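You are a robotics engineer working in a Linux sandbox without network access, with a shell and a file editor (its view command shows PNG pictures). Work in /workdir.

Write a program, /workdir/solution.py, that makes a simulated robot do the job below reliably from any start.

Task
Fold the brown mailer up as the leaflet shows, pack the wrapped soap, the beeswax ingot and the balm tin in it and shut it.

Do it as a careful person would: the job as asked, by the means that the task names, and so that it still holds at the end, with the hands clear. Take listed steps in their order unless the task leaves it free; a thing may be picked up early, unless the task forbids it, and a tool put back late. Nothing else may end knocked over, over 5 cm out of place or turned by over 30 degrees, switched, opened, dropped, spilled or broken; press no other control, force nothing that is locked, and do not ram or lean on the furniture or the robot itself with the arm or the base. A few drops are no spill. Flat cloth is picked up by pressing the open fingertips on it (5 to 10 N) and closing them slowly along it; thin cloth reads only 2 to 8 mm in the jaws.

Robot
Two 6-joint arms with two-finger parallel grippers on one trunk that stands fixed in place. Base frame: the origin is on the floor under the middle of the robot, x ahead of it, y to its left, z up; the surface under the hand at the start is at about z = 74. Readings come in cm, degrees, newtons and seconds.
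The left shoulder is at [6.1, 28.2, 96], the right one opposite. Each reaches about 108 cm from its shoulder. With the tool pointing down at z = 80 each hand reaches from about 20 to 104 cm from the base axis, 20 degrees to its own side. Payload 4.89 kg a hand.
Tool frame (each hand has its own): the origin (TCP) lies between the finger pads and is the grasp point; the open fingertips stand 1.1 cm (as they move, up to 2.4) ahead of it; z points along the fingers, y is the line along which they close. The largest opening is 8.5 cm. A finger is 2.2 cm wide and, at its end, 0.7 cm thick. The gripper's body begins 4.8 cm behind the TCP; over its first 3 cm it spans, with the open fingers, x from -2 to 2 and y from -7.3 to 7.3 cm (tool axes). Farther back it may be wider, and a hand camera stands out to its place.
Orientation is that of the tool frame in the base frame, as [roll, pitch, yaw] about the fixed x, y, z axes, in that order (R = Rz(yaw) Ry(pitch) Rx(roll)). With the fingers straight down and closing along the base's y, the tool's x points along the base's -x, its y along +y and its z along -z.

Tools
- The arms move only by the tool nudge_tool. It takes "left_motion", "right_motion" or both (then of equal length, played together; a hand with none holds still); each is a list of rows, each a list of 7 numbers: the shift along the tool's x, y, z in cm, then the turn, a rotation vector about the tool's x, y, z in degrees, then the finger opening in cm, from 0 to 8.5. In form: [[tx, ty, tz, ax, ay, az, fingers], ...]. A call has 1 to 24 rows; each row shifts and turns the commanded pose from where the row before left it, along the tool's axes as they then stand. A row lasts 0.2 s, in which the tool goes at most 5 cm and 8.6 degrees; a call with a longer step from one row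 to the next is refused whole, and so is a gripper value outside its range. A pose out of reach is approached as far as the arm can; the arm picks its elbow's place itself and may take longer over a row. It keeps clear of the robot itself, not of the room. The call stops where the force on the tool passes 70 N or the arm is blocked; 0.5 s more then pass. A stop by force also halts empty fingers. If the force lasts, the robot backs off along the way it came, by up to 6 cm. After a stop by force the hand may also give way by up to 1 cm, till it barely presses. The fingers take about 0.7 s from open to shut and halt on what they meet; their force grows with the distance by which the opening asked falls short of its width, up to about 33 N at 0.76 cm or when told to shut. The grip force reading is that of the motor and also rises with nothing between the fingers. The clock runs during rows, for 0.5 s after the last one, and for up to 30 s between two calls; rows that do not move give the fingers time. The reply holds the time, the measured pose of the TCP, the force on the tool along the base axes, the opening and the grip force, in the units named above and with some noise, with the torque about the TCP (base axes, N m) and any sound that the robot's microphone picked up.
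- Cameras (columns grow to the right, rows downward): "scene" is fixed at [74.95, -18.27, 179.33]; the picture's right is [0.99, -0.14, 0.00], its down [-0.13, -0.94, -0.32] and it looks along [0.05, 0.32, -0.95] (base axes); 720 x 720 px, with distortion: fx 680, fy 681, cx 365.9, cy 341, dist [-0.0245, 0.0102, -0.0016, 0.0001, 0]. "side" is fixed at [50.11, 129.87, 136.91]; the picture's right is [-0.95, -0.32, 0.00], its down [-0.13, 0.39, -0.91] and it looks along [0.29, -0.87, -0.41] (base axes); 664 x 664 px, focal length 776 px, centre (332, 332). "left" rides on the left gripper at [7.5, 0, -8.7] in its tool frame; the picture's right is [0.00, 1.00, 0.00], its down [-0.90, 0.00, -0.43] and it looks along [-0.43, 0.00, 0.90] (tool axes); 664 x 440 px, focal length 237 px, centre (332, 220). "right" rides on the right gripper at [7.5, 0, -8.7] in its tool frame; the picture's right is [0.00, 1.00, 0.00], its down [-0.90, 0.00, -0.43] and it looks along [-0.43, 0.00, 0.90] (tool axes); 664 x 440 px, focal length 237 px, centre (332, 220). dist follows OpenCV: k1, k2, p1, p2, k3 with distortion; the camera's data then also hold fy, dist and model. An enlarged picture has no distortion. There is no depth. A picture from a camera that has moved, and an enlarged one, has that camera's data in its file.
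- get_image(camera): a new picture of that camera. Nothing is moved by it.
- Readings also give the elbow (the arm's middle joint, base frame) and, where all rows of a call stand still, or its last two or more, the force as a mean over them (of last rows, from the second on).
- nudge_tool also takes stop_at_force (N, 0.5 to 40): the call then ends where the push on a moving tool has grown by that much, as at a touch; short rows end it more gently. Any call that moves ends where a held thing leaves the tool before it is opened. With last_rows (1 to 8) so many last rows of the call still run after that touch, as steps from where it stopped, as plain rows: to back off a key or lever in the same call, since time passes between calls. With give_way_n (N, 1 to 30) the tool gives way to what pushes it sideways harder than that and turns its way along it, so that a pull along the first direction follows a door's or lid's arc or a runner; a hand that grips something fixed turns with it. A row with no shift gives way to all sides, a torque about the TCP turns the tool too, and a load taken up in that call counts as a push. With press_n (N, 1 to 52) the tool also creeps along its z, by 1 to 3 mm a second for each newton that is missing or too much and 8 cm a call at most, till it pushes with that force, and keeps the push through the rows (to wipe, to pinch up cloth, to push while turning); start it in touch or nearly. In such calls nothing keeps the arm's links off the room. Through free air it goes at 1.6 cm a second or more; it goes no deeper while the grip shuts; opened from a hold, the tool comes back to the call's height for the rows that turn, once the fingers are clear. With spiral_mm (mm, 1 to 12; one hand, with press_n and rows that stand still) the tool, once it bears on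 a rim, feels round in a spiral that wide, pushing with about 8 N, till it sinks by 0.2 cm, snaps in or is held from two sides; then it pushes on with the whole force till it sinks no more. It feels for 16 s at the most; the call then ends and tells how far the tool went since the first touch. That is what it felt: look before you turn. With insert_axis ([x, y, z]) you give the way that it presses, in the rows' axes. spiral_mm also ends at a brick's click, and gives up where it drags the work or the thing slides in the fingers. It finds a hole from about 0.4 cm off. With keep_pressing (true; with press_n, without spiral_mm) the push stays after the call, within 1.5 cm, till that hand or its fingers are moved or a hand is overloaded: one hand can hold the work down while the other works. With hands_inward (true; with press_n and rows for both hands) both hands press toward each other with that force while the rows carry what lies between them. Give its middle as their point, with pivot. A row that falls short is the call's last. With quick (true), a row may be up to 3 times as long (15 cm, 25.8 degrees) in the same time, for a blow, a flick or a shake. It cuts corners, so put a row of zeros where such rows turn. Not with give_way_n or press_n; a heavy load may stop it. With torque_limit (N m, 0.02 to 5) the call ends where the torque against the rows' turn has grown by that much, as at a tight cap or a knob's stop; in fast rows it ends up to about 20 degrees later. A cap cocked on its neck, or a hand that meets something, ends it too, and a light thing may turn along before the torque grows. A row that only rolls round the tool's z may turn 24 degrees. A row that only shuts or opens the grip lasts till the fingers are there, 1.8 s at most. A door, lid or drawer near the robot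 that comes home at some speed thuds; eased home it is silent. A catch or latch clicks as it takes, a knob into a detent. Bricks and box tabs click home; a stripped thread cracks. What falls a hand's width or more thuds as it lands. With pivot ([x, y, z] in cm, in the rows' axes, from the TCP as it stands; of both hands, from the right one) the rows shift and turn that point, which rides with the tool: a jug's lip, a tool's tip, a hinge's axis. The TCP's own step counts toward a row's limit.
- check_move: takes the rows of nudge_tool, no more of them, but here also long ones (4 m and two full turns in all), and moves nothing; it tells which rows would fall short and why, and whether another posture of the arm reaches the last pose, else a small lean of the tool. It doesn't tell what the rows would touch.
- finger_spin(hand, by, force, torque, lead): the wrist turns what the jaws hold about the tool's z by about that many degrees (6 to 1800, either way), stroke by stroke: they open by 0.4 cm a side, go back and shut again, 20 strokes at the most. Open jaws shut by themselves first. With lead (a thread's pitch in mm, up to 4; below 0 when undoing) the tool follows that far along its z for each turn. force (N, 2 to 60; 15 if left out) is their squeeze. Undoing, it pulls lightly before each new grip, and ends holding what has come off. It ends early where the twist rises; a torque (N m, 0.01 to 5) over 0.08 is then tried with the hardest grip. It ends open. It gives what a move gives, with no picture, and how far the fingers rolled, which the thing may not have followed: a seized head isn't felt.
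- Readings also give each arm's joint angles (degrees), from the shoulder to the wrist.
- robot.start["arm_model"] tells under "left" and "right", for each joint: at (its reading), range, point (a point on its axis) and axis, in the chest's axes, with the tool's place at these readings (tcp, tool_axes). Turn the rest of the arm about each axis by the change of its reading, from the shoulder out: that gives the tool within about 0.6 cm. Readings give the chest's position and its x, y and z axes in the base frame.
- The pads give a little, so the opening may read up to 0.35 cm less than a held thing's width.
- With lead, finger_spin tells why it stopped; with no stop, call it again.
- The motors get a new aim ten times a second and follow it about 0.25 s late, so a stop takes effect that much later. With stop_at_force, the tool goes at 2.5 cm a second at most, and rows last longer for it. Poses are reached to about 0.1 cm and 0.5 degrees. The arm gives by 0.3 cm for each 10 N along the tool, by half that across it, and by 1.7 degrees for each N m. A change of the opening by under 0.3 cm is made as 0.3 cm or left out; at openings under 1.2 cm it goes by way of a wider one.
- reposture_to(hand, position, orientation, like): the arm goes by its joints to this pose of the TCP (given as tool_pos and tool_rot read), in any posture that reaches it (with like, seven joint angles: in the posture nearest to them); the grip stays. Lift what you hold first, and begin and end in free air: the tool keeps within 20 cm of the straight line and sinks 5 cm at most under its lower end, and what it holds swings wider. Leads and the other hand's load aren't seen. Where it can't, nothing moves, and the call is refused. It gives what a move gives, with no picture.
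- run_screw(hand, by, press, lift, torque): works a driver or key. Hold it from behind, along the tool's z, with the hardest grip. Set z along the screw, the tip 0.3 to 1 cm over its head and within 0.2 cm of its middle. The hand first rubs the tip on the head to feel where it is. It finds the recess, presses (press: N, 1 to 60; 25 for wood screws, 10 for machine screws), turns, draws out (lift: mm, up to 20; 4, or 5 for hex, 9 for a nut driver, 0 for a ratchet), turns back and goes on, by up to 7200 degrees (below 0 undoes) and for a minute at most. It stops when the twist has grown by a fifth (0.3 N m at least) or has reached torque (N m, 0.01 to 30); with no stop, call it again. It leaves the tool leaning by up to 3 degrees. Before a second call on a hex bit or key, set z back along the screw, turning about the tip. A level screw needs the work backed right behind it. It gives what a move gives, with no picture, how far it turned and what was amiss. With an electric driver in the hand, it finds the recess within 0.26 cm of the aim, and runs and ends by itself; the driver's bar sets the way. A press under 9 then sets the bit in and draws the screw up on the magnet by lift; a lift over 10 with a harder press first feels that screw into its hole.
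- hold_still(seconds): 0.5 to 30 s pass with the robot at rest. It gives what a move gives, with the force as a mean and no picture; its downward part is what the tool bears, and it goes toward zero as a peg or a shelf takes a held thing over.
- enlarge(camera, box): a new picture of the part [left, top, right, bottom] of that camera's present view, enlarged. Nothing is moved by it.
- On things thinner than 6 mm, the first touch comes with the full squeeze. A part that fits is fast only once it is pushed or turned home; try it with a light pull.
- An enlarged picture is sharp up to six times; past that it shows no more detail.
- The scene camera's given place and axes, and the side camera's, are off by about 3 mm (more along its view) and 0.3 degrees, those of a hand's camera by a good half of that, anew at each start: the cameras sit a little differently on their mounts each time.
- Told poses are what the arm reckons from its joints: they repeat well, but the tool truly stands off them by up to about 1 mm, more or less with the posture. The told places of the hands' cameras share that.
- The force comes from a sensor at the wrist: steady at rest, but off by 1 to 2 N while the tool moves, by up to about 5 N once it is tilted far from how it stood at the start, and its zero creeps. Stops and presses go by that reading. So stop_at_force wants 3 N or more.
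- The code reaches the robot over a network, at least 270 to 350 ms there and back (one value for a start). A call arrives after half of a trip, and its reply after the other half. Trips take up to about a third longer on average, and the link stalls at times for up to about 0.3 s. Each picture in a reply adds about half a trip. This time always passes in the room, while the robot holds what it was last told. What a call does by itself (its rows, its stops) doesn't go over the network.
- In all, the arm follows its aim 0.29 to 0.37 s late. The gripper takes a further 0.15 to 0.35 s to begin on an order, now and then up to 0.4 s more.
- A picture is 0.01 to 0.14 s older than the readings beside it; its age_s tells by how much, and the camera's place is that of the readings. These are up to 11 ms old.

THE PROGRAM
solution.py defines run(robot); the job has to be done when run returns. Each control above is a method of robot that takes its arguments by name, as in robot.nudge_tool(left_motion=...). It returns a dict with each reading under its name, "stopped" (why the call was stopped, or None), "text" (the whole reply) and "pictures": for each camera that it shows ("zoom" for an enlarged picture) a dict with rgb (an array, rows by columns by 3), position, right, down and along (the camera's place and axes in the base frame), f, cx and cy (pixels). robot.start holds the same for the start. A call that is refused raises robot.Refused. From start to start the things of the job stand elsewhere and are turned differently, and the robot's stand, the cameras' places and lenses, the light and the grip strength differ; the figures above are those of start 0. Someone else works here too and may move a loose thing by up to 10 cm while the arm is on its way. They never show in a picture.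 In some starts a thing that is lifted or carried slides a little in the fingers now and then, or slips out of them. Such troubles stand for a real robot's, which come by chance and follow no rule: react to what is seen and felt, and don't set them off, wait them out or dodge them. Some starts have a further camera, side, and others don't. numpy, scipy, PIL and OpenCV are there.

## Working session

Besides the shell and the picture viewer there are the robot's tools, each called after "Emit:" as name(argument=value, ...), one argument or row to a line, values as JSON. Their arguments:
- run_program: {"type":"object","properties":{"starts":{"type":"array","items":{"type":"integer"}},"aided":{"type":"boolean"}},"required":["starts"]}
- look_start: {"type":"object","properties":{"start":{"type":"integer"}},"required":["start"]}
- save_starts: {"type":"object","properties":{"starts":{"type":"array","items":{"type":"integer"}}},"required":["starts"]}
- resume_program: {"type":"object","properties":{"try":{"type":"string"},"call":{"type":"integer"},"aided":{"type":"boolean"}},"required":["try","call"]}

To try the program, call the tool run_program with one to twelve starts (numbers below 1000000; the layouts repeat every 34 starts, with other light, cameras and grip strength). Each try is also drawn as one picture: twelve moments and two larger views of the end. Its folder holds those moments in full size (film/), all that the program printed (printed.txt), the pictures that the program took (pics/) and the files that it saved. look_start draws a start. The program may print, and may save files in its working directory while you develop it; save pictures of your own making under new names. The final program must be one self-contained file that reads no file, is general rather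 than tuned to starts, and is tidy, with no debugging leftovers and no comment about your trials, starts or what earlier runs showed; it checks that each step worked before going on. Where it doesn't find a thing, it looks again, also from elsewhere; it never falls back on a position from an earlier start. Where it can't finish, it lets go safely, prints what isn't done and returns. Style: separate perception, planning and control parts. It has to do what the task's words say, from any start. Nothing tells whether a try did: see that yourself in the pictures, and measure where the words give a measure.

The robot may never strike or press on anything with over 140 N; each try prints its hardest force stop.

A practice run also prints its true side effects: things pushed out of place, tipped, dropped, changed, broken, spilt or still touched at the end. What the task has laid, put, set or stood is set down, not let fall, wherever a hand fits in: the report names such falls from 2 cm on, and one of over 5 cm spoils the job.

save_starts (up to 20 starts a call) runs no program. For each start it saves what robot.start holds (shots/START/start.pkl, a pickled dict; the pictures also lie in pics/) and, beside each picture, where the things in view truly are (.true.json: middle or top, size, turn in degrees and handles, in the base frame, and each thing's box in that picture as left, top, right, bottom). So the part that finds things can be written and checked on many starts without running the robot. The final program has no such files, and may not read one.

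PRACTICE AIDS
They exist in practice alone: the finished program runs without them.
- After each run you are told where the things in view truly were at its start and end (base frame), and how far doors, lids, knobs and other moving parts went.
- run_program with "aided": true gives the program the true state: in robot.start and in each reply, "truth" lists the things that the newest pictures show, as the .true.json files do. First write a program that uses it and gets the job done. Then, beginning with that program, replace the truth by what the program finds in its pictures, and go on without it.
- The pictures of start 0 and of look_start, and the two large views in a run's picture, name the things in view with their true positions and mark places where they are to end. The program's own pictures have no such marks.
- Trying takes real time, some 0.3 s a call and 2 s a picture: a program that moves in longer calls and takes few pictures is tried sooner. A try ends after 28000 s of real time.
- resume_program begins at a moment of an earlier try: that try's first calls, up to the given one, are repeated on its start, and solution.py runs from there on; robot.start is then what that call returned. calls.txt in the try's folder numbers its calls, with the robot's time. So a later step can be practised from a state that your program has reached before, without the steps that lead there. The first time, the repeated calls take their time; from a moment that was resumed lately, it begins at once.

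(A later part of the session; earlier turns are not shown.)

Emit:
run_program(
  starts=[29,12,16,19],
  aided=true,
)

```text
start 29: the program ran to its end; ended at 410 s after 179 calls; force stops 0; side effects: none; picture: runs/048_start29/film.png
truly, at the start (base frame, cm): brown mailer middle [75.8, 39.5, 74.1], turned -141.0 degrees; wrapped soap middle [89.3, -0.4, 75.8], turned -98.0 degrees; brown mailer inside top [76.0, 39.1, 74.3], turned -141.0 degrees; beeswax ingot middle [81.2, 0.7, 75.7], turned -98.0 degrees; balm tin middle [73.1, 1.9, 75.7], turned -98.0 degrees; brown mailer front wall middle [69.6, 47.0, 74.1], turned to 0.0 degrees (shut 90.0, open 0.0); brown mailer right front ear middle [59.7, 38.8, 74.1], turned to -0.0 degrees (shut 90.0, open 0.0); brown mailer right outer wall middle [65.1, 30.7, 74.1], turned to 0.0 degrees (shut 90.0, open 0.0); brown mailer right wall top middle [62.2, 28.4, 74.1], turned to 0.0 degrees (shut 90.0, open 0.0); brown mailer left front ear middle [79.6, 55.1, 74.1], turned to -0.0 degrees (shut 90.0, open 0.0); brown mailer right inner wall middle [59.4, 26.0, 74.1], turned to 0.0 degrees (shut 90.0, open 0.0); brown mailer back wall middle [82.0, 31.9, 74.1], turned to -0.0 degrees (shut 90.0, open 0.0); brown mailer left outer wall middle [86.4, 48.2, 74.1], turned to 0.0 degrees (shut 90.0, open 0.0); brown mailer right back ear middle [71.9, 23.8, 74.1], turned to 0.0 degrees (shut 90.0, open 0.0); brown mailer left wall top middle [89.3, 50.5, 74.1], turned to 0.0 degrees (shut 90.0, open 0.0); order board middle [81.2, 0.7, 74.4], turned -98.0 degrees
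truly, at the end (base frame, cm): brown mailer middle [60.5, 31.4, 74.1], turned -91.0 degrees; wrapped soap middle [89.3, -0.4, 75.8], turned -98.0 degrees; brown mailer inside top [60.9, 31.4, 74.3], turned -91.0 degrees; beeswax ingot middle [81.2, 0.7, 75.7], turned -98.0 degrees; balm tin middle [73.1, 1.9, 75.7], turned -98.0 degrees; brown mailer right wall top middle [60.3, 16.8, 79.8], turned to 39.1 degrees (shut 90.0, open 0.0); brown mailer left inner wall middle [60.8, 52.5, 74.2], turned to 0.8 degrees (shut 90.0, open 0.0); brown mailer right inner wall middle [60.3, 19.9, 81.4], turned to 66.6 degrees (shut 90.0, open 0.0); brown mailer left wall top middle [60.7, 48.9, 74.2], turned to 0.7 degrees (shut 90.0, open 0.0); brown mailer left front ear middle [56.6, 41.9, 77.8], turned to 80.5 degrees (shut 90.0, open 0.0); brown mailer right front ear middle [56.3, 21.1, 77.8], turned to 83.5 degrees (shut 90.0, open 0.0); brown mailer right outer wall middle [60.3, 18.9, 76.8], turned to 51.4 degrees (shut 90.0, open 0.0); brown mailer left outer wall middle [60.7, 45.1, 74.2], turned to 0.0 degrees (shut 90.0, open 0.0); brown mailer right lid wing middle [69.5, 19.5, 87.0], turned to 0.0 degrees (shut 90.0, open 0.0); brown mailer left lid wing middle [69.8, 43.0, 87.0], turned to -0.0 degrees (shut 90.0, open 0.0); brown mailer right back ear middle [64.7, 21.0, 78.0], turned to 82.6 degrees (shut 90.0, open 0.0)
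truly, parts that move: brown mailer front wall turns from 90 (shut) to 0 (open) degrees: 0 at the start, -1.6 to 138.7 on the way, 82 at the end; brown mailer right front ear turns from 90 (shut) to 0 (open) degrees: -0 at the start, -7.8 to 143.8 on the way, 83.5 at the end; brown mailer right outer wall turns from 90 (shut) to 0 (open) degrees: 0 at the start, 0 to 94.8 on the way, 51.4 at the end; brown mailer right wall top turns from 90 (shut) to 0 (open) degrees: 0 at the start, -0.6 to 69.6 on the way, 39.1 at the end; brown mailer left front ear turns from 90 (shut) to 0 (open) degrees: -0 at the start, -7.8 to 144.8 on the way, 80.5 at the end; brown mailer right inner wall turns from 90 (shut) to 0 (open) degrees: 0 at the start, 0 to 113.4 on the way, 66.6 at the end; brown mailer back wall turns from 90 (shut) to 0 (open) degrees: -0 at the start, -0.8 to 139.3 on the way, 77.5 at the end; brown mailer left outer wall turns from 90 (shut) to 0 (open) degrees: 0 at the start, 0 to 0.5 on the way, 0 at the end
Setback: the side wall has sprung open
Setback: the side wall has sprung open
Giving up: the fold does not hold. Not done: roll and lock the right side wall; roll and lock the left side wall; bring the tray onto the table; pack the wrapped soap; pack the balm tin; pack the beeswax ingot; fold the right wing; fold the left wing; fold the tuck flap; shut the lid

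start 12: the program ran to its end; ended at 489 s after 214 calls; force stops 0; side effects: none; picture: runs/048_start12/film.png
truly, at the start (base frame, cm): brown mailer middle [81.0, 28.4, 74.1], turned -167.0 degrees; wrapped soap middle [83.0, -17.8, 75.8], turned -119.0 degrees; brown mailer inside top [81.1, 28.0, 74.3], turned -167.0 degrees; beeswax ingot middle [75.8, -13.8, 75.7], turned -119.0 degrees; balm tin middle [68.7, -9.8, 75.7], turned -119.0 degrees; brown mailer right front ear middle [66.3, 35.0, 74.1], turned to -0.0 degrees (shut 90.0, open 0.0); brown mailer right wall top middle [63.9, 24.5, 74.1], turned to 0.0 degrees (shut 90.0, open 0.0); brown mailer right inner wall middle [60.3, 23.7, 74.1], turned to 0.0 degrees (shut 90.0, open 0.0); brown mailer right outer wall middle [67.6, 25.4, 74.1], turned to 0.0 degrees (shut 90.0, open 0.0); brown mailer front wall middle [78.8, 37.9, 74.1], turned to 0.0 degrees (shut 90.0, open 0.0); order board middle [75.8, -13.8, 74.4], turned -119.0 degrees; brown mailer right back ear middle [70.6, 16.1, 74.1], turned to 0.0 degrees (shut 90.0, open 0.0); brown mailer back wall middle [83.1, 18.8, 74.1], turned to -0.0 degrees (shut 90.0, open 0.0); brown mailer right lid wing middle [73.8, 6.8, 74.1], turned to 0.0 degrees (shut 90.0, open 0.0); brown mailer left front ear middle [91.4, 40.7, 74.1], turned to -0.0 degrees (shut 90.0, open 0.0); brown mailer left outer wall middle [94.4, 31.5, 74.1], turned to 0.0 degrees (shut 90.0, open 0.0)
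truly, at the end (base frame, cm): brown mailer middle [60.6, 24.9, 74.1], turned -91.0 degrees; wrapped soap middle [83.0, -17.8, 75.8], turned -119.0 degrees; brown mailer inside top [61.0, 24.8, 74.3], turned -91.0 degrees; beeswax ingot middle [75.8, -13.8, 75.7], turned -119.0 degrees; balm tin middle [68.7, -9.8, 75.7], turned -119.0 degrees; brown mailer left inner wall middle [60.9, 45.7, 76.3], turned to -1.4 degrees (shut 90.0, open 0.0); brown mailer left wall top middle [60.9, 42.3, 75.0], turned to 17.0 degrees (shut 90.0, open 0.0); brown mailer left front ear middle [57.0, 35.6, 77.5], turned to 76.8 degrees (shut 90.0, open 0.0); brown mailer right wall top middle [60.4, 14.8, 81.0], turned to 90.2 degrees (shut 90.0, open 0.0); brown mailer right front ear middle [56.7, 14.9, 77.5], turned to 89.5 degrees (shut 90.0, open 0.0); brown mailer right lid wing middle [67.3, 13.0, 87.3], turned to 0.0 degrees (shut 90.0, open 0.0); brown mailer left lid wing middle [67.7, 36.5, 87.3], turned to -0.1 degrees (shut 90.0, open 0.0); brown mailer left outer wall middle [60.8, 38.6, 74.5], turned to 5.8 degrees (shut 90.0, open 0.0); brown mailer right outer wall middle [60.4, 14.5, 77.6], turned to 89.6 degrees (shut 90.0, open 0.0); brown mailer right inner wall middle [60.4, 15.2, 77.6], turned to 89.2 degrees (shut 90.0, open 0.0); brown mailer left back ear middle [64.5, 35.5, 77.5], turned to 76.4 degrees (shut 90.0, open 0.0)
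truly, parts that move: brown mailer right front ear turns from 90 (shut) to 0 (open) degrees: -0 at the start, -6.6 to 144.9 on the way, 89.5 at the end; brown mailer right wall top turns from 90 (shut) to 0 (open) degrees: 0 at the start, -0.9 to 98.7 on the way, 90.2 at the end; brown mailer right inner wall turns from 90 (shut) to 0 (open) degrees: 0 at the start, 0 to 109.8 on the way, 89.2 at the end; brown mailer right outer wall turns from 90 (shut) to 0 (open) degrees: 0 at the start, 0 to 94.9 on the way, 89.6 at the end; brown mailer front wall turns from 90 (shut) to 0 (open) degrees: 0 at the start, -2.1 to 138.2 on the way, 87.5 at the end; brown mailer right back ear turns from 90 (shut) to 0 (open) degrees: 0 at the start, -5 to 140.2 on the way, 89.5 at the end; brown mailer back wall turns from 90 (shut) to 0 (open) degrees: -0 at the start, -0.7 to 137.9 on the way, 87.4 at the end; brown mailer right lid wing turns from 90 (shut) to 0 (open) degrees: 0 at the start, 0 to 0 on the way, 0 at the end
Setback: the finger did not get under the side strip
Setback: the finger did not get under the side strip
Setback: the finger did not get under the side strip
Giving up: the fold does not hold. Not done: roll and lock the left side wall; bring the tray onto the table; pack the wrapped soap; pack the balm tin; pack the beeswax ingot; fold the right wing; fold the left wing; fold the tuck flap; shut the lid

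start 16: the program ran to its end; ended at 832 s after 368 calls; force stops 0; side effects: none; picture: runs/048_start16/film.png
truly, at the start (base frame, cm): brown mailer middle [71.0, 32.1, 74.1], turned -101.0 degrees; wrapped soap middle [94.6, -7.0, 75.8], turned -52.0 degrees; brown mailer inside top [71.4, 32.0, 74.3], turned -101.0 degrees; beeswax ingot middle [88.1, -12.0, 75.7], turned -52.0 degrees; balm tin middle [81.6, -17.0, 75.7], turned -52.0 degrees; brown mailer front wall middle [61.4, 34.0, 74.1], turned to 0.0 degrees (shut 90.0, open 0.0); brown mailer right front ear middle [59.0, 21.3, 74.1], turned to -0.0 degrees (shut 90.0, open 0.0); brown mailer right outer wall middle [68.4, 18.6, 74.1], turned to 0.0 degrees (shut 90.0, open 0.0); brown mailer left front ear middle [64.0, 46.6, 74.1], turned to -0.0 degrees (shut 90.0, open 0.0); brown mailer right wall top middle [67.6, 14.9, 74.1], turned to 0.0 degrees (shut 90.0, open 0.0); brown mailer left outer wall middle [73.6, 45.6, 74.1], turned to 0.0 degrees (shut 90.0, open 0.0); brown mailer back wall middle [80.6, 30.2, 74.1], turned to -0.0 degrees (shut 90.0, open 0.0); brown mailer right inner wall middle [66.9, 11.3, 74.1], turned to 0.0 degrees (shut 90.0, open 0.0); brown mailer right back ear middle [78.0, 17.6, 74.1], turned to 0.0 degrees (shut 90.0, open 0.0); brown mailer left wall top middle [74.4, 49.3, 74.1], turned to 0.0 degrees (shut 90.0, open 0.0); brown mailer left back ear middle [83.0, 42.9, 74.1], turned to 0.0 degrees (shut 90.0, open 0.0)
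truly, at the end (base frame, cm): brown mailer middle [69.5, 22.3, 74.1], turned -90.0 degrees; wrapped soap middle [69.8, 28.0, 75.2], turned 1.0 degrees; brown mailer inside top [69.9, 22.3, 74.3], turned -90.0 degrees; beeswax ingot middle [69.8, 22.3, 75.1], turned 0.0 degrees; balm tin middle [71.5, 16.9, 75.1], turned -48.0 degrees; brown mailer left wall top middle [69.5, 32.3, 80.9], turned to 91.7 degrees (shut 90.0, open 0.0); brown mailer right wall top middle [69.4, 12.2, 81.0], turned to 89.7 degrees (shut 90.0, open 0.0); brown mailer left lid wing middle [73.7, 31.5, 87.4], turned to 88.2 degrees (shut 90.0, open 0.0); brown mailer left front ear middle [66.0, 32.3, 77.4], turned to 89.6 degrees (shut 90.0, open 0.0); brown mailer right lid wing middle [73.6, 13.0, 87.4], turned to 88.8 degrees (shut 90.0, open 0.0); brown mailer right front ear middle [65.9, 12.3, 77.4], turned to 89.6 degrees (shut 90.0, open 0.0); brown mailer left outer wall middle [69.5, 32.6, 77.6], turned to 89.6 degrees (shut 90.0, open 0.0); brown mailer right outer wall middle [69.4, 11.9, 77.6], turned to 89.6 degrees (shut 90.0, open 0.0); brown mailer left inner wall middle [69.5, 31.9, 77.6], turned to 87.7 degrees (shut 90.0, open 0.0); brown mailer right inner wall middle [69.4, 12.6, 77.6], turned to 89.7 degrees (shut 90.0, open 0.0); brown mailer left back ear middle [73.1, 32.3, 77.5], turned to 89.6 degrees (shut 90.0, open 0.0)
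truly, parts that move: brown mailer front wall turns from 90 (shut) to 0 (open) degrees: 0 at the start, -1.7 to 137.9 on the way, 89.7 at the end; brown mailer right front ear turns from 90 (shut) to 0 (open) degrees: -0 at the start, -6.1 to 143.9 on the way, 89.6 at the end; brown mailer right outer wall turns from 90 (shut) to 0 (open) degrees: 0 at the start, 0 to 94.9 on the way, 89.6 at the end; brown mailer left front ear turns from 90 (shut) to 0 (open) degrees: -0 at the start, -6.1 to 143.6 on the way, 89.6 at the end; brown mailer right wall top turns from 90 (shut) to 0 (open) degrees: 0 at the start, -0.7 to 98.5 on the way, 89.7 at the end; brown mailer left outer wall turns from 90 (shut) to 0 (open) degrees: 0 at the start, 0 to 90.4 on the way, 89.6 at the end; brown mailer back wall turns from 90 (shut) to 0 (open) degrees: -0 at the start, -0.7 to 138.7 on the way, 88.9 at the end; brown mailer right inner wall turns from 90 (shut) to 0 (open) degrees: 0 at the start, 0 to 109.6 on the way, 89.7 at the end
Giving up: the fold does not hold. Not done: fold the tuck flap; shut the lid

start 19: the program ran to its end; ended at 508 s after 231 calls; force stops 0; side effects: none; picture: runs/048_start19/film.png
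truly, at the start (base frame, cm): brown mailer middle [73.8, 25.0, 74.1], turned -42.0 degrees; wrapped soap middle [82.9, -1.7, 75.8], turned -32.0 degrees; brown mailer inside top [74.1, 25.3, 74.3], turned -42.0 degrees; beeswax ingot middle [78.6, -8.6, 75.7], turned -32.0 degrees; balm tin middle [74.2, -15.6, 75.7], turned -32.0 degrees; brown mailer left back ear middle [70.7, 40.7, 74.1], turned to 0.0 degrees (shut 90.0, open 0.0); brown mailer left wall top middle [60.8, 36.6, 74.1], turned to 0.0 degrees (shut 90.0, open 0.0); brown mailer left outer wall middle [63.6, 34.1, 74.1], turned to 0.0 degrees (shut 90.0, open 0.0); brown mailer left inner wall middle [58.1, 39.1, 74.1], turned to 0.0 degrees (shut 90.0, open 0.0); brown mailer left lid wing middle [78.1, 47.3, 74.1], turned to 0.0 degrees (shut 90.0, open 0.0); brown mailer left front ear middle [57.8, 26.3, 74.1], turned to -0.0 degrees (shut 90.0, open 0.0); brown mailer back wall middle [80.4, 32.3, 74.1], turned to -0.0 degrees (shut 90.0, open 0.0); order board middle [78.6, -8.6, 74.4], turned -32.0 degrees; brown mailer lid middle [86.8, 39.4, 74.1], turned to -0.0 degrees (shut 90.0, open 0.0); brown mailer front wall middle [67.3, 17.7, 74.1], turned to 0.0 degrees (shut 90.0, open 0.0); brown mailer tuck flap middle [93.0, 46.4, 74.1], turned to -0.0 degrees (shut 90.0, open 0.0)
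truly, at the end (base frame, cm): brown mailer middle [61.4, 25.3, 74.1], turned -89.0 degrees; wrapped soap middle [82.9, -1.7, 75.8], turned -32.0 degrees; brown mailer inside top [61.8, 25.3, 74.3], turned -89.0 degrees; beeswax ingot middle [78.6, -8.6, 75.7], turned -32.0 degrees; balm tin middle [74.2, -15.6, 75.7], turned -32.0 degrees; brown mailer left inner wall middle [61.0, 46.3, 75.6], turned to -1.1 degrees (shut 90.0, open 0.0); brown mailer left wall top middle [61.1, 42.8, 74.5], turned to 15.7 degrees (shut 90.0, open 0.0); brown mailer left front ear middle [57.4, 36.1, 77.5], turned to 73.5 degrees (shut 90.0, open 0.0); brown mailer left lid wing middle [68.1, 37.2, 87.3], turned to -0.1 degrees (shut 90.0, open 0.0); brown mailer right wall top middle [61.5, 15.3, 80.9], turned to 91.2 degrees (shut 90.0, open 0.0); brown mailer left outer wall middle [61.1, 39.1, 74.3], turned to 2.0 degrees (shut 90.0, open 0.0); brown mailer right front ear middle [57.9, 15.3, 77.5], turned to 89.5 degrees (shut 90.0, open 0.0); brown mailer right lid wing middle [68.5, 13.7, 87.3], turned to -0.4 degrees (shut 90.0, open 0.0); brown mailer right outer wall middle [61.5, 15.0, 77.6], turned to 89.6 degrees (shut 90.0, open 0.0); brown mailer left back ear middle [65.0, 36.4, 77.5], turned to 69.6 degrees (shut 90.0, open 0.0); brown mailer right inner wall middle [61.5, 15.7, 77.6], turned to 88.2 degrees (shut 90.0, open 0.0)
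truly, parts that move: brown mailer left back ear turns from 90 (shut) to 0 (open) degrees: 0 at the start, -1.2 to 140.2 on the way, 69.6 at the end; brown mailer left wall top turns from 90 (shut) to 0 (open) degrees: 0 at the start, 0 to 15.7 on the way, 15.7 at the end; brown mailer left outer wall turns from 90 (shut) to 0 (open) degrees: 0 at the start, 0 to 2 on the way, 2 at the end; brown mailer left inner wall turns from 90 (shut) to 0 (open) degrees: 0 at the start, -1.5 to 0.2 on the way, -1.1 at the end; brown mailer left lid wing turns from 90 (shut) to 0 (open) degrees: 0 at the start, -0.1 to 0 on the way, -0.1 at the end; brown mailer left front ear turns from 90 (shut) to 0 (open) degrees: -0 at the start, -7.4 to 143.5 on the way, 73.5 at the end; brown mailer back wall turns from 90 (shut) to 0 (open) degrees: -0 at the start, -1.5 to 139.1 on the way, 87.5 at the end; brown mailer lid turns from 90 (shut) to 0 (open) degrees: -0 at the start, -0.2 to 12 on the way, 0.2 at the end
Setback: the finger did not get under the side strip
Setback: the finger did not get under the side strip
Setback: the finger did not get under the side strip
Giving up: the fold does not hold. Not done: roll and lock the left side wall; bring the tray onto the table; pack the wrapped soap; pack the balm tin; pack the beeswax ingot; fold the right wing; fold the left wing; fold the tuck flap; shut the lid
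```

```bash
cd /workdir; ./lg 048_start29 +1 210 | grep -E "LOOK|STEP|PRINT|build_side|lock_tabs|roll_strip|lift_strip"
```

```text
STEP 0 find the things after call 0
[2] LOOK survey find_layout s0.40 s0.93 s0.98 -> True [ 74. 40.27 220. ] err [ 0.84 -1.74] 0.6 desk [ 56. 0. -90.] board [80. 1.85 84. ] table 74.00
[13] LOOK survey calibrate =0.69 =0.84 =0.84 =0.91 =0.88 =0.86 -> True [ 75.71 39.44 219.29] err [ 0.05 -0.02] -0.1 desk [ 57.02 -0. -90.05] board [81.21 0.86 81.98] table 73.95
STEP 1 bring the blank to the table's edge after call 13
[19] LOOK confirm<carry_blank watch s0.69 258 =0.71 -> True [ 75.74 39.43 219.31] err [0.03 0.01] -0.1 
[28] LOOK inspect<settle watch s0.82 459 =0.79 -> True [ 60.56 31.45 -89.8 ] err [ 0.01 -0.04] 0.1 
STEP 2 raise the back wall after call 28
[40] LOOK confirm<raise_back watch s0.30 -144 -133 136 -154 =0.53 -> True [ 60.49 31.38 -90.23] err [ 0.04 -0.03] -0.0 back=28:30(30)
[51] LOOK inspect watch s0.70 384 57 45 19 =0.70 -> True [ 60.42 31.35 -90.13] err [ 0.05 -0.08] -0.1 back=78:79(79)
STEP 3 raise the front wall after call 51
[55] LOOK confirm<hold_floor watch s0.68 313 =0.68 -> True [ 60.45 31.32 -90.1 ] err [ 0.07 -0.05] -0.1 
[60] LOOK confirm<hold_floor watch s0.74 283 =0.66 -> True [ 60.44 31.35 -90.08] err [ 0.05 -0.06] -0.1 
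[69] LOOK inspect watch s0.67 446 264 231 207 =0.69 -> True [ 60.57 31.38 -89.66] err [ 0.06 -0.03] -0.2 front=81:81(82)
STEP 4 turn in the left ears after call 69
[73] LOOK confirm<hold_floor watch s0.56 301 =0.63 -> True [ 60.57 31.37 -89.66] err [ 0.06 -0.04] -0.2 
[78] LOOK confirm<hold_floor watch s0.49 190 =0.56 -> True [ 60.63 31.4 -89.67] err [0.04 0.01] 0.0 
[92] LOOK inspect watch s0.70 509 423 447 383 362 =0.74 -> True [ 60.64 31.43 -89.7 ] err [ 0.05 -0.04] -0.0 Lfear=84:85(85) Lbear=82:82(83)
STEP 5 turn in the right ears after call 92
[96] LOOK confirm<hold_floor watch s0.75 440 =0.75 -> True [ 60.66 31.45 -89.7 ] err [ 0.02 -0.03] -0.2 
[101] LOOK confirm<hold_floor watch s0.74 342 =0.71 -> True [ 60.67 31.45 -89.73] err [ 0.03 -0.01] -0.1 
[115] LOOK inspect watch s0.75 561 465 480 411 385 =0.76 -> True [ 60.69 31.47 -89.69] err [ 0.03 -0.03] 0.1 Rfear=84:83(84) Rbear=82:82(83)
STEP 6 roll and lock the right side wall after call 115
[116] hold_floor<build_side t=289.4 | l [-3.43 0.05 11.92] F[-1 0 0] g7.07 p-7
[119] LOOK confirm<hold_floor watch s0.78 478 =0.77 -> True [ 60.72 31.47 -89.76] err [0.02 0.02] 0.2 
[124] LOOK confirm<hold_floor watch s0.76 365 =0.74 -> True [ 60.74 31.46 -89.65] err [0.02 0.02] 0.0 
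[125] lift_strip<build_side t=302.9 | l [-3.47 0.14 0.26] F[-3 -8 47] g7.49 p-7 | r [22.74 -5.39 -2.33] F[ 2 -4 2] g0.0 p19
[126] lift_strip<build_side t=307.4 | l [-3.46 0.16 0.26] F[-2 -7 47] g7.49 p-7 | r [11.16 -4.78 12.4 ] F[ 2 -2 2] g0.0 p35
[127] lift_strip<build_side t=310.0 | l [-3.48 0.18 0.26] F[-2 -6 47] g7.49 p-7 | r [23.03 -4.84 7.65] F[ 1 -3 2] g0.0 p20
[130] LOOK confirm<lift_strip watch s0.72 389 216 =0.74 -> True [ 60.79 31.5 -89.68] err [-0.04 -0.01] -0.2 Router=42:40(40)
[131] roll_strip<build_side t=318.4 | l [-3.4 0.17 0.27] F[-1 -5 47] g7.49 p-7 | r [11.17 2.19 10.23] F[ 3 -1 2] g8.55 p37
[132] roll_strip<build_side t=321.0 | l [-3.4 0.18 0.27] F[-1 -5 46] g7.49 p-7 | r [9.01 2.03 8.12] F[2 0 2] g8.55 p40
[133] roll_strip<build_side t=322.4 LEFT-TOOL | l [-3.37 -0.05 7.81] F[0 0 0] g6.92 p-7
[134] roll_strip<build_side t=323.7 | l [-3.45 -0.16 9.99] F[0 2 0] g6.92 p-7
[135] roll_strip<build_side t=329.6 | l [-15.47 -2.48 11.1 ] F[ 1 0 -1] g8.53 p-42
[136] roll_strip<build_side t=333.0 | l [-9.54 -0.01 8.71] F[ 2 0 -1] g8.53 p-38
[139] LOOK confirm<roll_strip watch s0.50 345 345 345 =0.70 -> True [ 60.9 32.11 -89.6 ] err [-0.07 0.02] 0.1 back=80:74(73) front=80:75(75) Rfear=105:104(105) Rbear=105:104(106) Router=93:94(94) Rtop=55:54(54)
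[140] roll_strip<build_side t=340.2 | l [-9.49 -0.03 7.25] F[ 1 0 14] g5.56 p-39
[141] roll_strip<build_side t=345.9 | l [-9.48 -0.03 7.29] F[ 2 0 16] g5.56 p-39 | r [8.77 1.51 2.8 ] F[2 0 4] g3.51 p46
[142] lock_tabs<build_side t=348.5 | l [-9.53 -0.01 7.3 ] F[ 1 0 16] g5.56 p-39 | r [9.82 1.48 2.32] F[-2 0 2] g0.91 p45
[143] lock_tabs<build_side t=350.8 | l [-9.53 -0.01 7.29] F[ 1 0 16] g5.56 p-39 | r [9.88 1.44 1.95] F[-2 -1 -1] g0.91 p45
[144] lock_tabs<build_side t=353.5 | l [-9.51 -0.03 7.3 ] F[ 1 0 14] g5.56 p-39 | r [9.85 1.45 1.16] F[ 3 -3 19] g0.91 p45
[145] lock_tabs<build_side t=355.8 | l [-9.54 -0.01 7.29] F[ 1 0 16] g5.56 p-39 | r [9.91 1.43 1.91] F[-1 -1 -1] g1.04 p45
[146] lock_tabs<build_side t=359.0 | l [-9.49 -0.07 7.3 ] F[ 2 0 12] g5.56 p-39 | r [9.78 1.41 1.04] F[ 6 -7 39] g1.09 p45
[147] lock_tabs<build_side t=362.0 | l [-17.46 -0. 10.87] F[ 2 0 -2] g5.51 p-44 | r [20.01 -5.99 13.95] F[ 0 -1 -1] g4.0 p39
[151] LOOK inspect watch s0.49 171 545 435 351 284 4 547 437 353 287 547 =0.72 -> True [ 58.51 31.38 -93.58] err [ 0.37 -0.55] -0.1 back=73:80(90) front=75:83 Lfear=84:81(80) Lbear=82:72(71) Rfear=84:86(84) Rbe
[156] LOOK confirm<hold_floor watch s0.58 467 467 =0.72 -> True [ 58.53 31.42 -93.59] err [-0.03 0.03] -0.1 
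[161] LOOK confirm<hold_floor watch s0.51 369 =0.72 -> True [ 58.52 31.4 -93.46] err [-0. 0.] 0.1 
[168] LOOK inspect<settle watch s0.67 580 =0.75 -> True [ 60.48 31.38 -90.86] err [0.02 0. ] -0.0 
PRINT Setback: the side wall has sprung open
[173] LOOK inspect watch s0.51 10 575 467 407 280 =0.74 -> True [ 60.48 31.38 -90.87] err [0.02 0.02] -0.0 back=73:78 front=75:82 Lfear=84:81(80) Lbear=82:70(71) Rfear=84:86(84) Rbear=84:82(83) Louter=None:0(0)
PRINT Setback: the side wall has sprung open
[178] LOOK inspect watch s0.52 10 576 468 409 280 =0.74 -> True [ 60.49 31.38 -90.87] err [0.02 0.02] -0.0 back=73:78 front=75:82 Lfear=84:81(80) Lbear=82:70(71) Rfear=84:86(84) Rbear=84:82(83) Louter=None:0(0)
PRINT Giving up: the fold does not hold. Not done: roll and lock the right side wall; roll and lock the left side wall; bring the tray onto the table; pack the wrapped soap; pack the balm tin; pack the beeswax 
```

```bash
cd /workdir; ./lg 046_start29 +1 230 | head -120 | tail -75; cat src/old2/* 2>/dev/null | grep -n "def lock" -A32 | head -80; ls src/old2
```

```text
[66] LOOK front broken (60.60 31.96 -90.5 t0) back=78 front=46
[67] fold front 147 t=126.9 | l [-4.48 1.04 0.61] F[ 6.7 -1.8 32.3] g0.0/32 p-27 | r [ 6.96 -2.81 4.22] F[ 0.6 -10. 4.6] g0.0/35 p40
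[68] t=134.8 | l [-4.5 1.07 0.61] F[ 6.1 -0.9 32.2] g0.0/32 p-27 | r [ 6.93 -2.73 4.23] F[-0. -8.4 4.3] g0.0/35 p40
[69] ease t=139.2 | l [-4.51 1.06 0.61] F[ 5.6 -1.4 32.7] g0.0/32 p-27 | r [ 7. -8.99 4.87] F[ 1.8 -2.9 1.5] g0.0/35 p44
[70] t=141.6 | l [-20. -1.97 11.98] F[ 1.1 0.1 -0.7] g0.0/32 p-37 | r [ 18.93 -11.9 16.74] F[ 1.3 -2.7 1.2] g0.0/34 p36
[73] LOOK front done (60.73 32.00 -89.7 t0) 
[74] out t=145.6 | l [-24.02 -9. 9.97] F[ 0.2 -0. -0.3] g0.0/32 p-53
[75] to hold t=150.9 | r [1.98 0.02 1.7 ] F[ 0.5 -0.4 0.5] g8.53/0 p46
[76] hold t=153.2 | r [1.97 0.02 0.33] F[ 6.4 -4.8 26.1] g8.55/1 p46
[79] LOOK ears held -1 (60.72 32.00 -89.8 t0) back=78 front=82
[80] to front ear t=158.5 | l [-13.92 -9.07 3.02] F[ 0.4 -0.7 -0.2] g0.0/32 p-55 | r [1.95 0.05 0.33] F[ 6. -4. 25.9] g8.55/1 p46
[81] fold ear t=163.2 | l [-6.88 -3.67 3.7 ] F[ 1. 0.3 -0.6] g0.0/32 p-32 | r [1.93 0.06 0.33] F[ 4.4 -3.6 25.5] g8.55/1 p46
[82] t=170.1 | r [1.92 0.07 0.33] F[ 4.1 -3.4 25.4] g8.55/2 p46
[83] ease t=173.1 | l [-20.09 -3.08 6.78] F[ 1.6 -0.4 -0.9] g0.0/32 p-48 | r [1.91 0.07 0.33] F[ 5.6 -3.1 25.7] g8.55/1 p46
[84] to back ear t=177.1 | l [-13.84 9.13 3.1 ] F[ 1.8 -0.1 -1.4] g0.0/32 p-26 | r [1.9 0.08 0.34] F[ 3.4 -2.9 24.9] g8.55/1 p46
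[85] fold ear t=183.0 | l [-8.27 2.82 3.86] F[-1. -0.5 -0.2] g0.0/32 p-36 | r [1.89 0.08 0.34] F[ 3.4 -2.7 25.3] g8.55/0 p46
[86] t=184.6 | l [-6.78 3.88 3.75] F[-0. -0.7 -0.2] g0.0/32 p-35 | r [1.89 0.08 0.34] F[ 3.2 -2.7 25.1] g8.55/2 p46
[87] t=191.5 | r [1.89 0.09 0.34] F[ 3.3 -2.4 25.2] g8.55/1 p46
[88] ease t=194.8 | l [-20.51 3.16 6.77] F[ 1.4 -0. -1. ] g0.0/32 p-45 | r [1.89 0.1 0.33] F[ 3.6 -2.4 25.5] g8.55/1 p46
[89] out t=196.6 | l [-23.98 -8.93 9.93] F[ 0.5 -0. -0.9] g0.0/32 p-53 | r [1.89 0.1 0.34] F[ 2.7 -1.8 24.7] g8.55/1 p46
[92] LOOK ears done -1 (60.80 32.06 -89.5 t0) Lbear=83 Lfear=85 back=74 front=76
[93] lift t=199.9 | r [ 1.98 -0.03 12. ] F[ 0.1 -0.9 -0.3] g8.53/0 p46
[94] out t=202.8 | r [23.98 -9.06 10.06] F[ 0.6 -1.6 1.5] g0.0/31 p25
[95] to hold t=207.1 | l [-1.95 -0.01 1.72] F[-0.6 0.6 1.2] g8.53/0 p-6
[96] hold t=209.4 | l [-1.94 0.02 0.36] F[-0.6 -6.9 37.9] g8.55/2 p-6
[99] LOOK ears held 1 (60.78 32.06 -89.7 t0) Lbear=83 Lfear=85 back=74 front=76
[100] to front ear t=214.7 | l [-1.94 0.05 0.36] F[-0.6 -6.4 37.6] g8.55/2 p-6 | r [13.81 -9.1 3.1 ] F[ 1.4 -2.6 1.8] g0.0/31 p37
[101] fold ear t=219.3 | l [-1.94 0.06 0.36] F[-0.4 -5.7 37.1] g8.55/2 p-6 | r [ 6.76 -3.6 3.76] F[ 2.8 -2.6 3.1] g0.0/30 p28
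[102] t=226.2 | l [-1.94 0.08 0.36] F[-0.6 -5.8 37.5] g8.55/2 p-6 | r [ 6.77 -3.62 3.79] F[ 2.3 -2.7 3.6] g0.0/31 p28
[103] ease t=229.3 | l [-1.96 0.1 0.39] F[-1.5 -6. 37.3] g8.55/2 p-6 | r [20.03 -2.91 6.85] F[ 1.1 -2.9 1.8] g0.0/30 p20
[104] to back ear t=233.4 | l [-1.96 0.11 0.39] F[-0.3 -4.9 37.2] g8.55/2 p-6 | r [13.81 9.11 3.09] F[ 1.6 -3.2 2.9] g0.0/30 p20
[105] fold ear t=240.2 | l [-1.96 0.13 0.39] F[-0.7 -4.2 36.9] g8.55/2 p-6 | r [8.18 2.9 3.83] F[ 2.6 -3.9 2.6] g0.0/31 p31
[106] t=241.8 | l [-1.96 0.13 0.39] F[-0.3 -4.2 36.9] g8.55/2 p-6 | r [6.78 3.88 3.66] F[ 2.6 -3.5 1.6] g0.0/31 p33
[107] t=248.7 | l [-1.97 0.14 0.42] F[-0.7 -4. 37. ] g8.61/3 p-6 | r [6.77 3.88 3.67] F[ 2.4 -3.8 1.4] g0.0/31 p33
[108] ease t=251.9 | l [-1.97 0.15 0.42] F[-0.9 -4.2 36.9] g8.61/2 p-6 | r [20.36 3.19 6.69] F[ 1.2 -3.6 1.4] g0.0/31 p19
[109] out t=254.1 | l [-1.97 0.15 0.42] F[-0.3 -3.5 36.4] g8.61/2 p-6 | r [23.9 -8.93 9.93] F[ 0.9 -1.6 1.9] g0.0/31 p25
[112] LOOK ears done 1 (60.88 32.06 -89.7 t0) Lbear=83 Lfear=85 Rbear=83 Rfear=84 back=73 front=75
[113] lift t=257.5 | l [-1.99 -0.07 12.06] F[-0.4 0.3 -0.4] g8.53/0 p-6
[114] t=259.9 | l [-23.98 -5.97 14.08] F[-0.8 0.6 0.5] g0.0/31 p-31
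[115] out t=262.1 | r [25.89 -5.96 11.96] F[ 0.9 -1.9 1.1] g0.0/30 p22
[116] to hold t=265.1 | l [-3.45 0.01 1.61] F[-0.1 -0.6 0.9] g7.05/0 p-7
[117] hold t=268.3 | l [-3.56 0.12 0.21] F[-3.2 -6.8 44.9] g7.44/21 p-8
[120] LOOK strip held 1 (60.90 32.07 -89.5 t0) Lbear=83 Lfear=85 Rbear=83 Rfear=84 back=73 front=75
[121] under strip t=273.4 | l [-3.54 0.14 0.2 ] F[-3.1 -6.9 44.8] g7.44/22 p-8 | r [22.8 -5.45 -2.24] F[ 1.9 -3.6 1.9] g0.0/31 p20
[122] lift strip t=277.9 | l [-3.53 0.14 0.2 ] F[-2.5 -6.3 44.5] g7.44/22 p-8 | r [10.78 -4.87 12.45] F[ 2.1 -1.9 1.1] g0.0/31 p36
[123] ease strip t=280.5 | l [-3.52 0.15 0.2 ] F[-2.4 -6.1 44.7] g7.44/20 p-8 | r [22.74 -4.86 8.05] F[ 1.2 -2.8 1.6] g0.0/31 p21
[126] LOOK strip free 1 (60.92 32.06 -89.7 t0) Lbear=83 Lfear=85 Rbear=83 Rfear=84 Router=41 back=73 front=75
[127] roll t=288.1 | l [-3.51 0.13 0.2 ] F[-2.2 -5.4 44.2] g7.44/21 p-8 | r [11.16 2.26 10.37] F[ 2.6 -1.1 2.7] g8.55/0 p38
[128] t=290.6 | l [-3.51 0.14 0.2 ] F[-1.7 -5.4 44.3] g7.44/21 p-8 | r [9.03 2.1 8.23] F[ 1.9 -1.1 2.4] g8.55/0 p40
[129] holder to ears t=292.0 stopped in row 3 (left hand): the held thing left the tool; the commanded pose is now the measured one | l [-3.5 -0. 7. ] F[-0.4 0.8 -0.1] g6.92/0 p-7
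[130] t=297.9 | l [-15.5 -2.56 11.22] F[ 1.7 -0.6 -1.1] g8.53/0 p-42
[131] t=300.5 | l [-9.36 -0.01 8.69] F[ 1.1 0.1 -1. ] g8.48/0 p-38
[134] LOOK over ears (60.97 32.53 -89.7 t0) Lbear=83 Lfear=84 Rbear=106 Rfear=105 Rinner=11 Router=94 Rtop=55
[135] press t=306.4 | l [-9.44 0.04 7.21] F[ 1.3 0.2 11. ] g5.64/0 p-39
[138] LOOK half rolled 1 (60.97 32.53 -89.7 t0) Lbear=78 Lfear=79 Rbear=90 Rfear=90 Rinner=10 Router=90 Rtop=60
[139] roll in t=314.2 stopped in row 23 (right hand): the held thing left the tool; the commanded pose is now the measured one | l [-9.44 0. 7.32] F[ 1.9 -0.4 4.2] g5.64/0 p-39 | r [8.69 1.54 2.83] F[ 1. -0.4 0.1] g3.56/1 p46
[140] t=315.5 | l [-9.45 0.08 7.35] F[1.6 0.1 6. ] g5.59/0 p-39 | r [8.72 1.52 2.81] F[ 0.2 -0. 1.3] g3.51/0 p46
[141] squeeze t=318.0 | l [-9.48 0.09 7.36] F[1.5 0.3 6.4] g5.59/0 p-39 | r [9.95 1.43 2.26] F[-1.9 -0.1 -0.9] g0.91/41 p45
[144] LOOK squeezed 1 (60.97 32.63 -89.7 t0) Lbear=78 Lfear=81 Rbear=90 Rfear=90 Rinner=111 Router=90 Rtop=69
[145] ease t=323.9 | l [-9.38 0.07 7.36] F[ 1.4 -0.3 6.3] g5.59/0 p-39 | r [10.01 1.43 1.97] F[ 0.4 -0.2 -0.5] g0.91/4 p45
[146] seat t=326.2 stopped in row 5 (right hand): the held thing left the tool; the commanded pose is now the measured one | r [9.96 1.41 1.21] F[ 0.6 -1. 0.6] g0.91/4 p45
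[147] t=328.2 | r [9.91 1.5 1.04] F[ 2. -3.9 16.7] g0.91/5 p45 ['heard: click, click']
[148] ease t=330.6 | r [10. 1.51 1.92] F[-0.3 -0.5 -0.6] g1.04/1 p45
[149] seat t=333.9 | r [9.91 1.51 0.87] F[ 5.7 -2.9 34.4] g1.12/4 p45
[150] away t=336.5 | l [-17.45 0.07 11.32] F[ 1.5 -0.2 -1.1] g5.59/0 p-45 | r [19.94 -6.06 14.01] F[ 0.1 -0.6 -0.2] g4.0/0 p40
[153] LOOK rolled 1 (61.17 32.57 -89.7 t0) Lbear=75 Lfear=79 Rfear=90 Rinner=89 Router=90 Rtop=90
[154] out t=342.2 | l [-26.12 -6.02 12.47] F[ 0.3 0.2 -0.6] g0.0/32 p-52
[155] to hold t=345.5 | r [ 2.98 -0.05 1.49] F[ 0.4 -0.3 0.4] g6.03/0 p44
[156] hold t=348.6 | r [ 2.95 -0.04 0.21] F[ 7.9 -8. 30.3] g6.16/10 p44
[159] LOOK strip held -1 (61.19 32.58 -89.8 t0) Lbear=75 Lfear=79 Rbear=90 Rfear=90 Rinner=89 Router=90 Rtop=90 back=89 front=89
[160] under strip t=354.2 | l [-22.91 -5.57 -1.75] F[ 0.7 0.3 -1.1] g0.0/32 p-54 | r [ 2.95 -0.02 0.21] F[ 5.3 -5.6 29.5] g6.16/11 p44
[161] lift strip t=358.7 | l [-10.88 -4.89 12.94] F[-0.3 -0.2 -0.2] g0.0/32 p-32 | r [ 2.93 -0.01 0.21] F[ 4.3 -4.9 29.5] g6.16/10 p44
[162] ease strip t=361.4 | l [-22.9 -4.94 8.48] F[ 0.8 -0.3 -1.3] g0.0/32 p-51 | r [ 2.92 -0.01 0.21] F[ 5.1 -5.2 29.2] g6.16/10 p44
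[165] LOOK strip free -1 (61.21 32.60 -89.7 t0) Lfear=85 Rbear=90 Rfear=90 Rinner=89 Router=90 Rtop=90 back=87 front=88
[166] roll t=368.8 | l [-11.31 2.2 10.74] F[-2.4 0.8 1.2] g8.55/0 p-29 | r [ 2.93 -0.01 0.21] F[ 3.5 -4.3 29.3] g6.16/11 p44
a_geom.py
b_ctrl.py
c_plan.py
d_see.py
dry.py
e30.py
pt.py
solution_046.py
x_dev.py
y_steps.py
z_run.py
```

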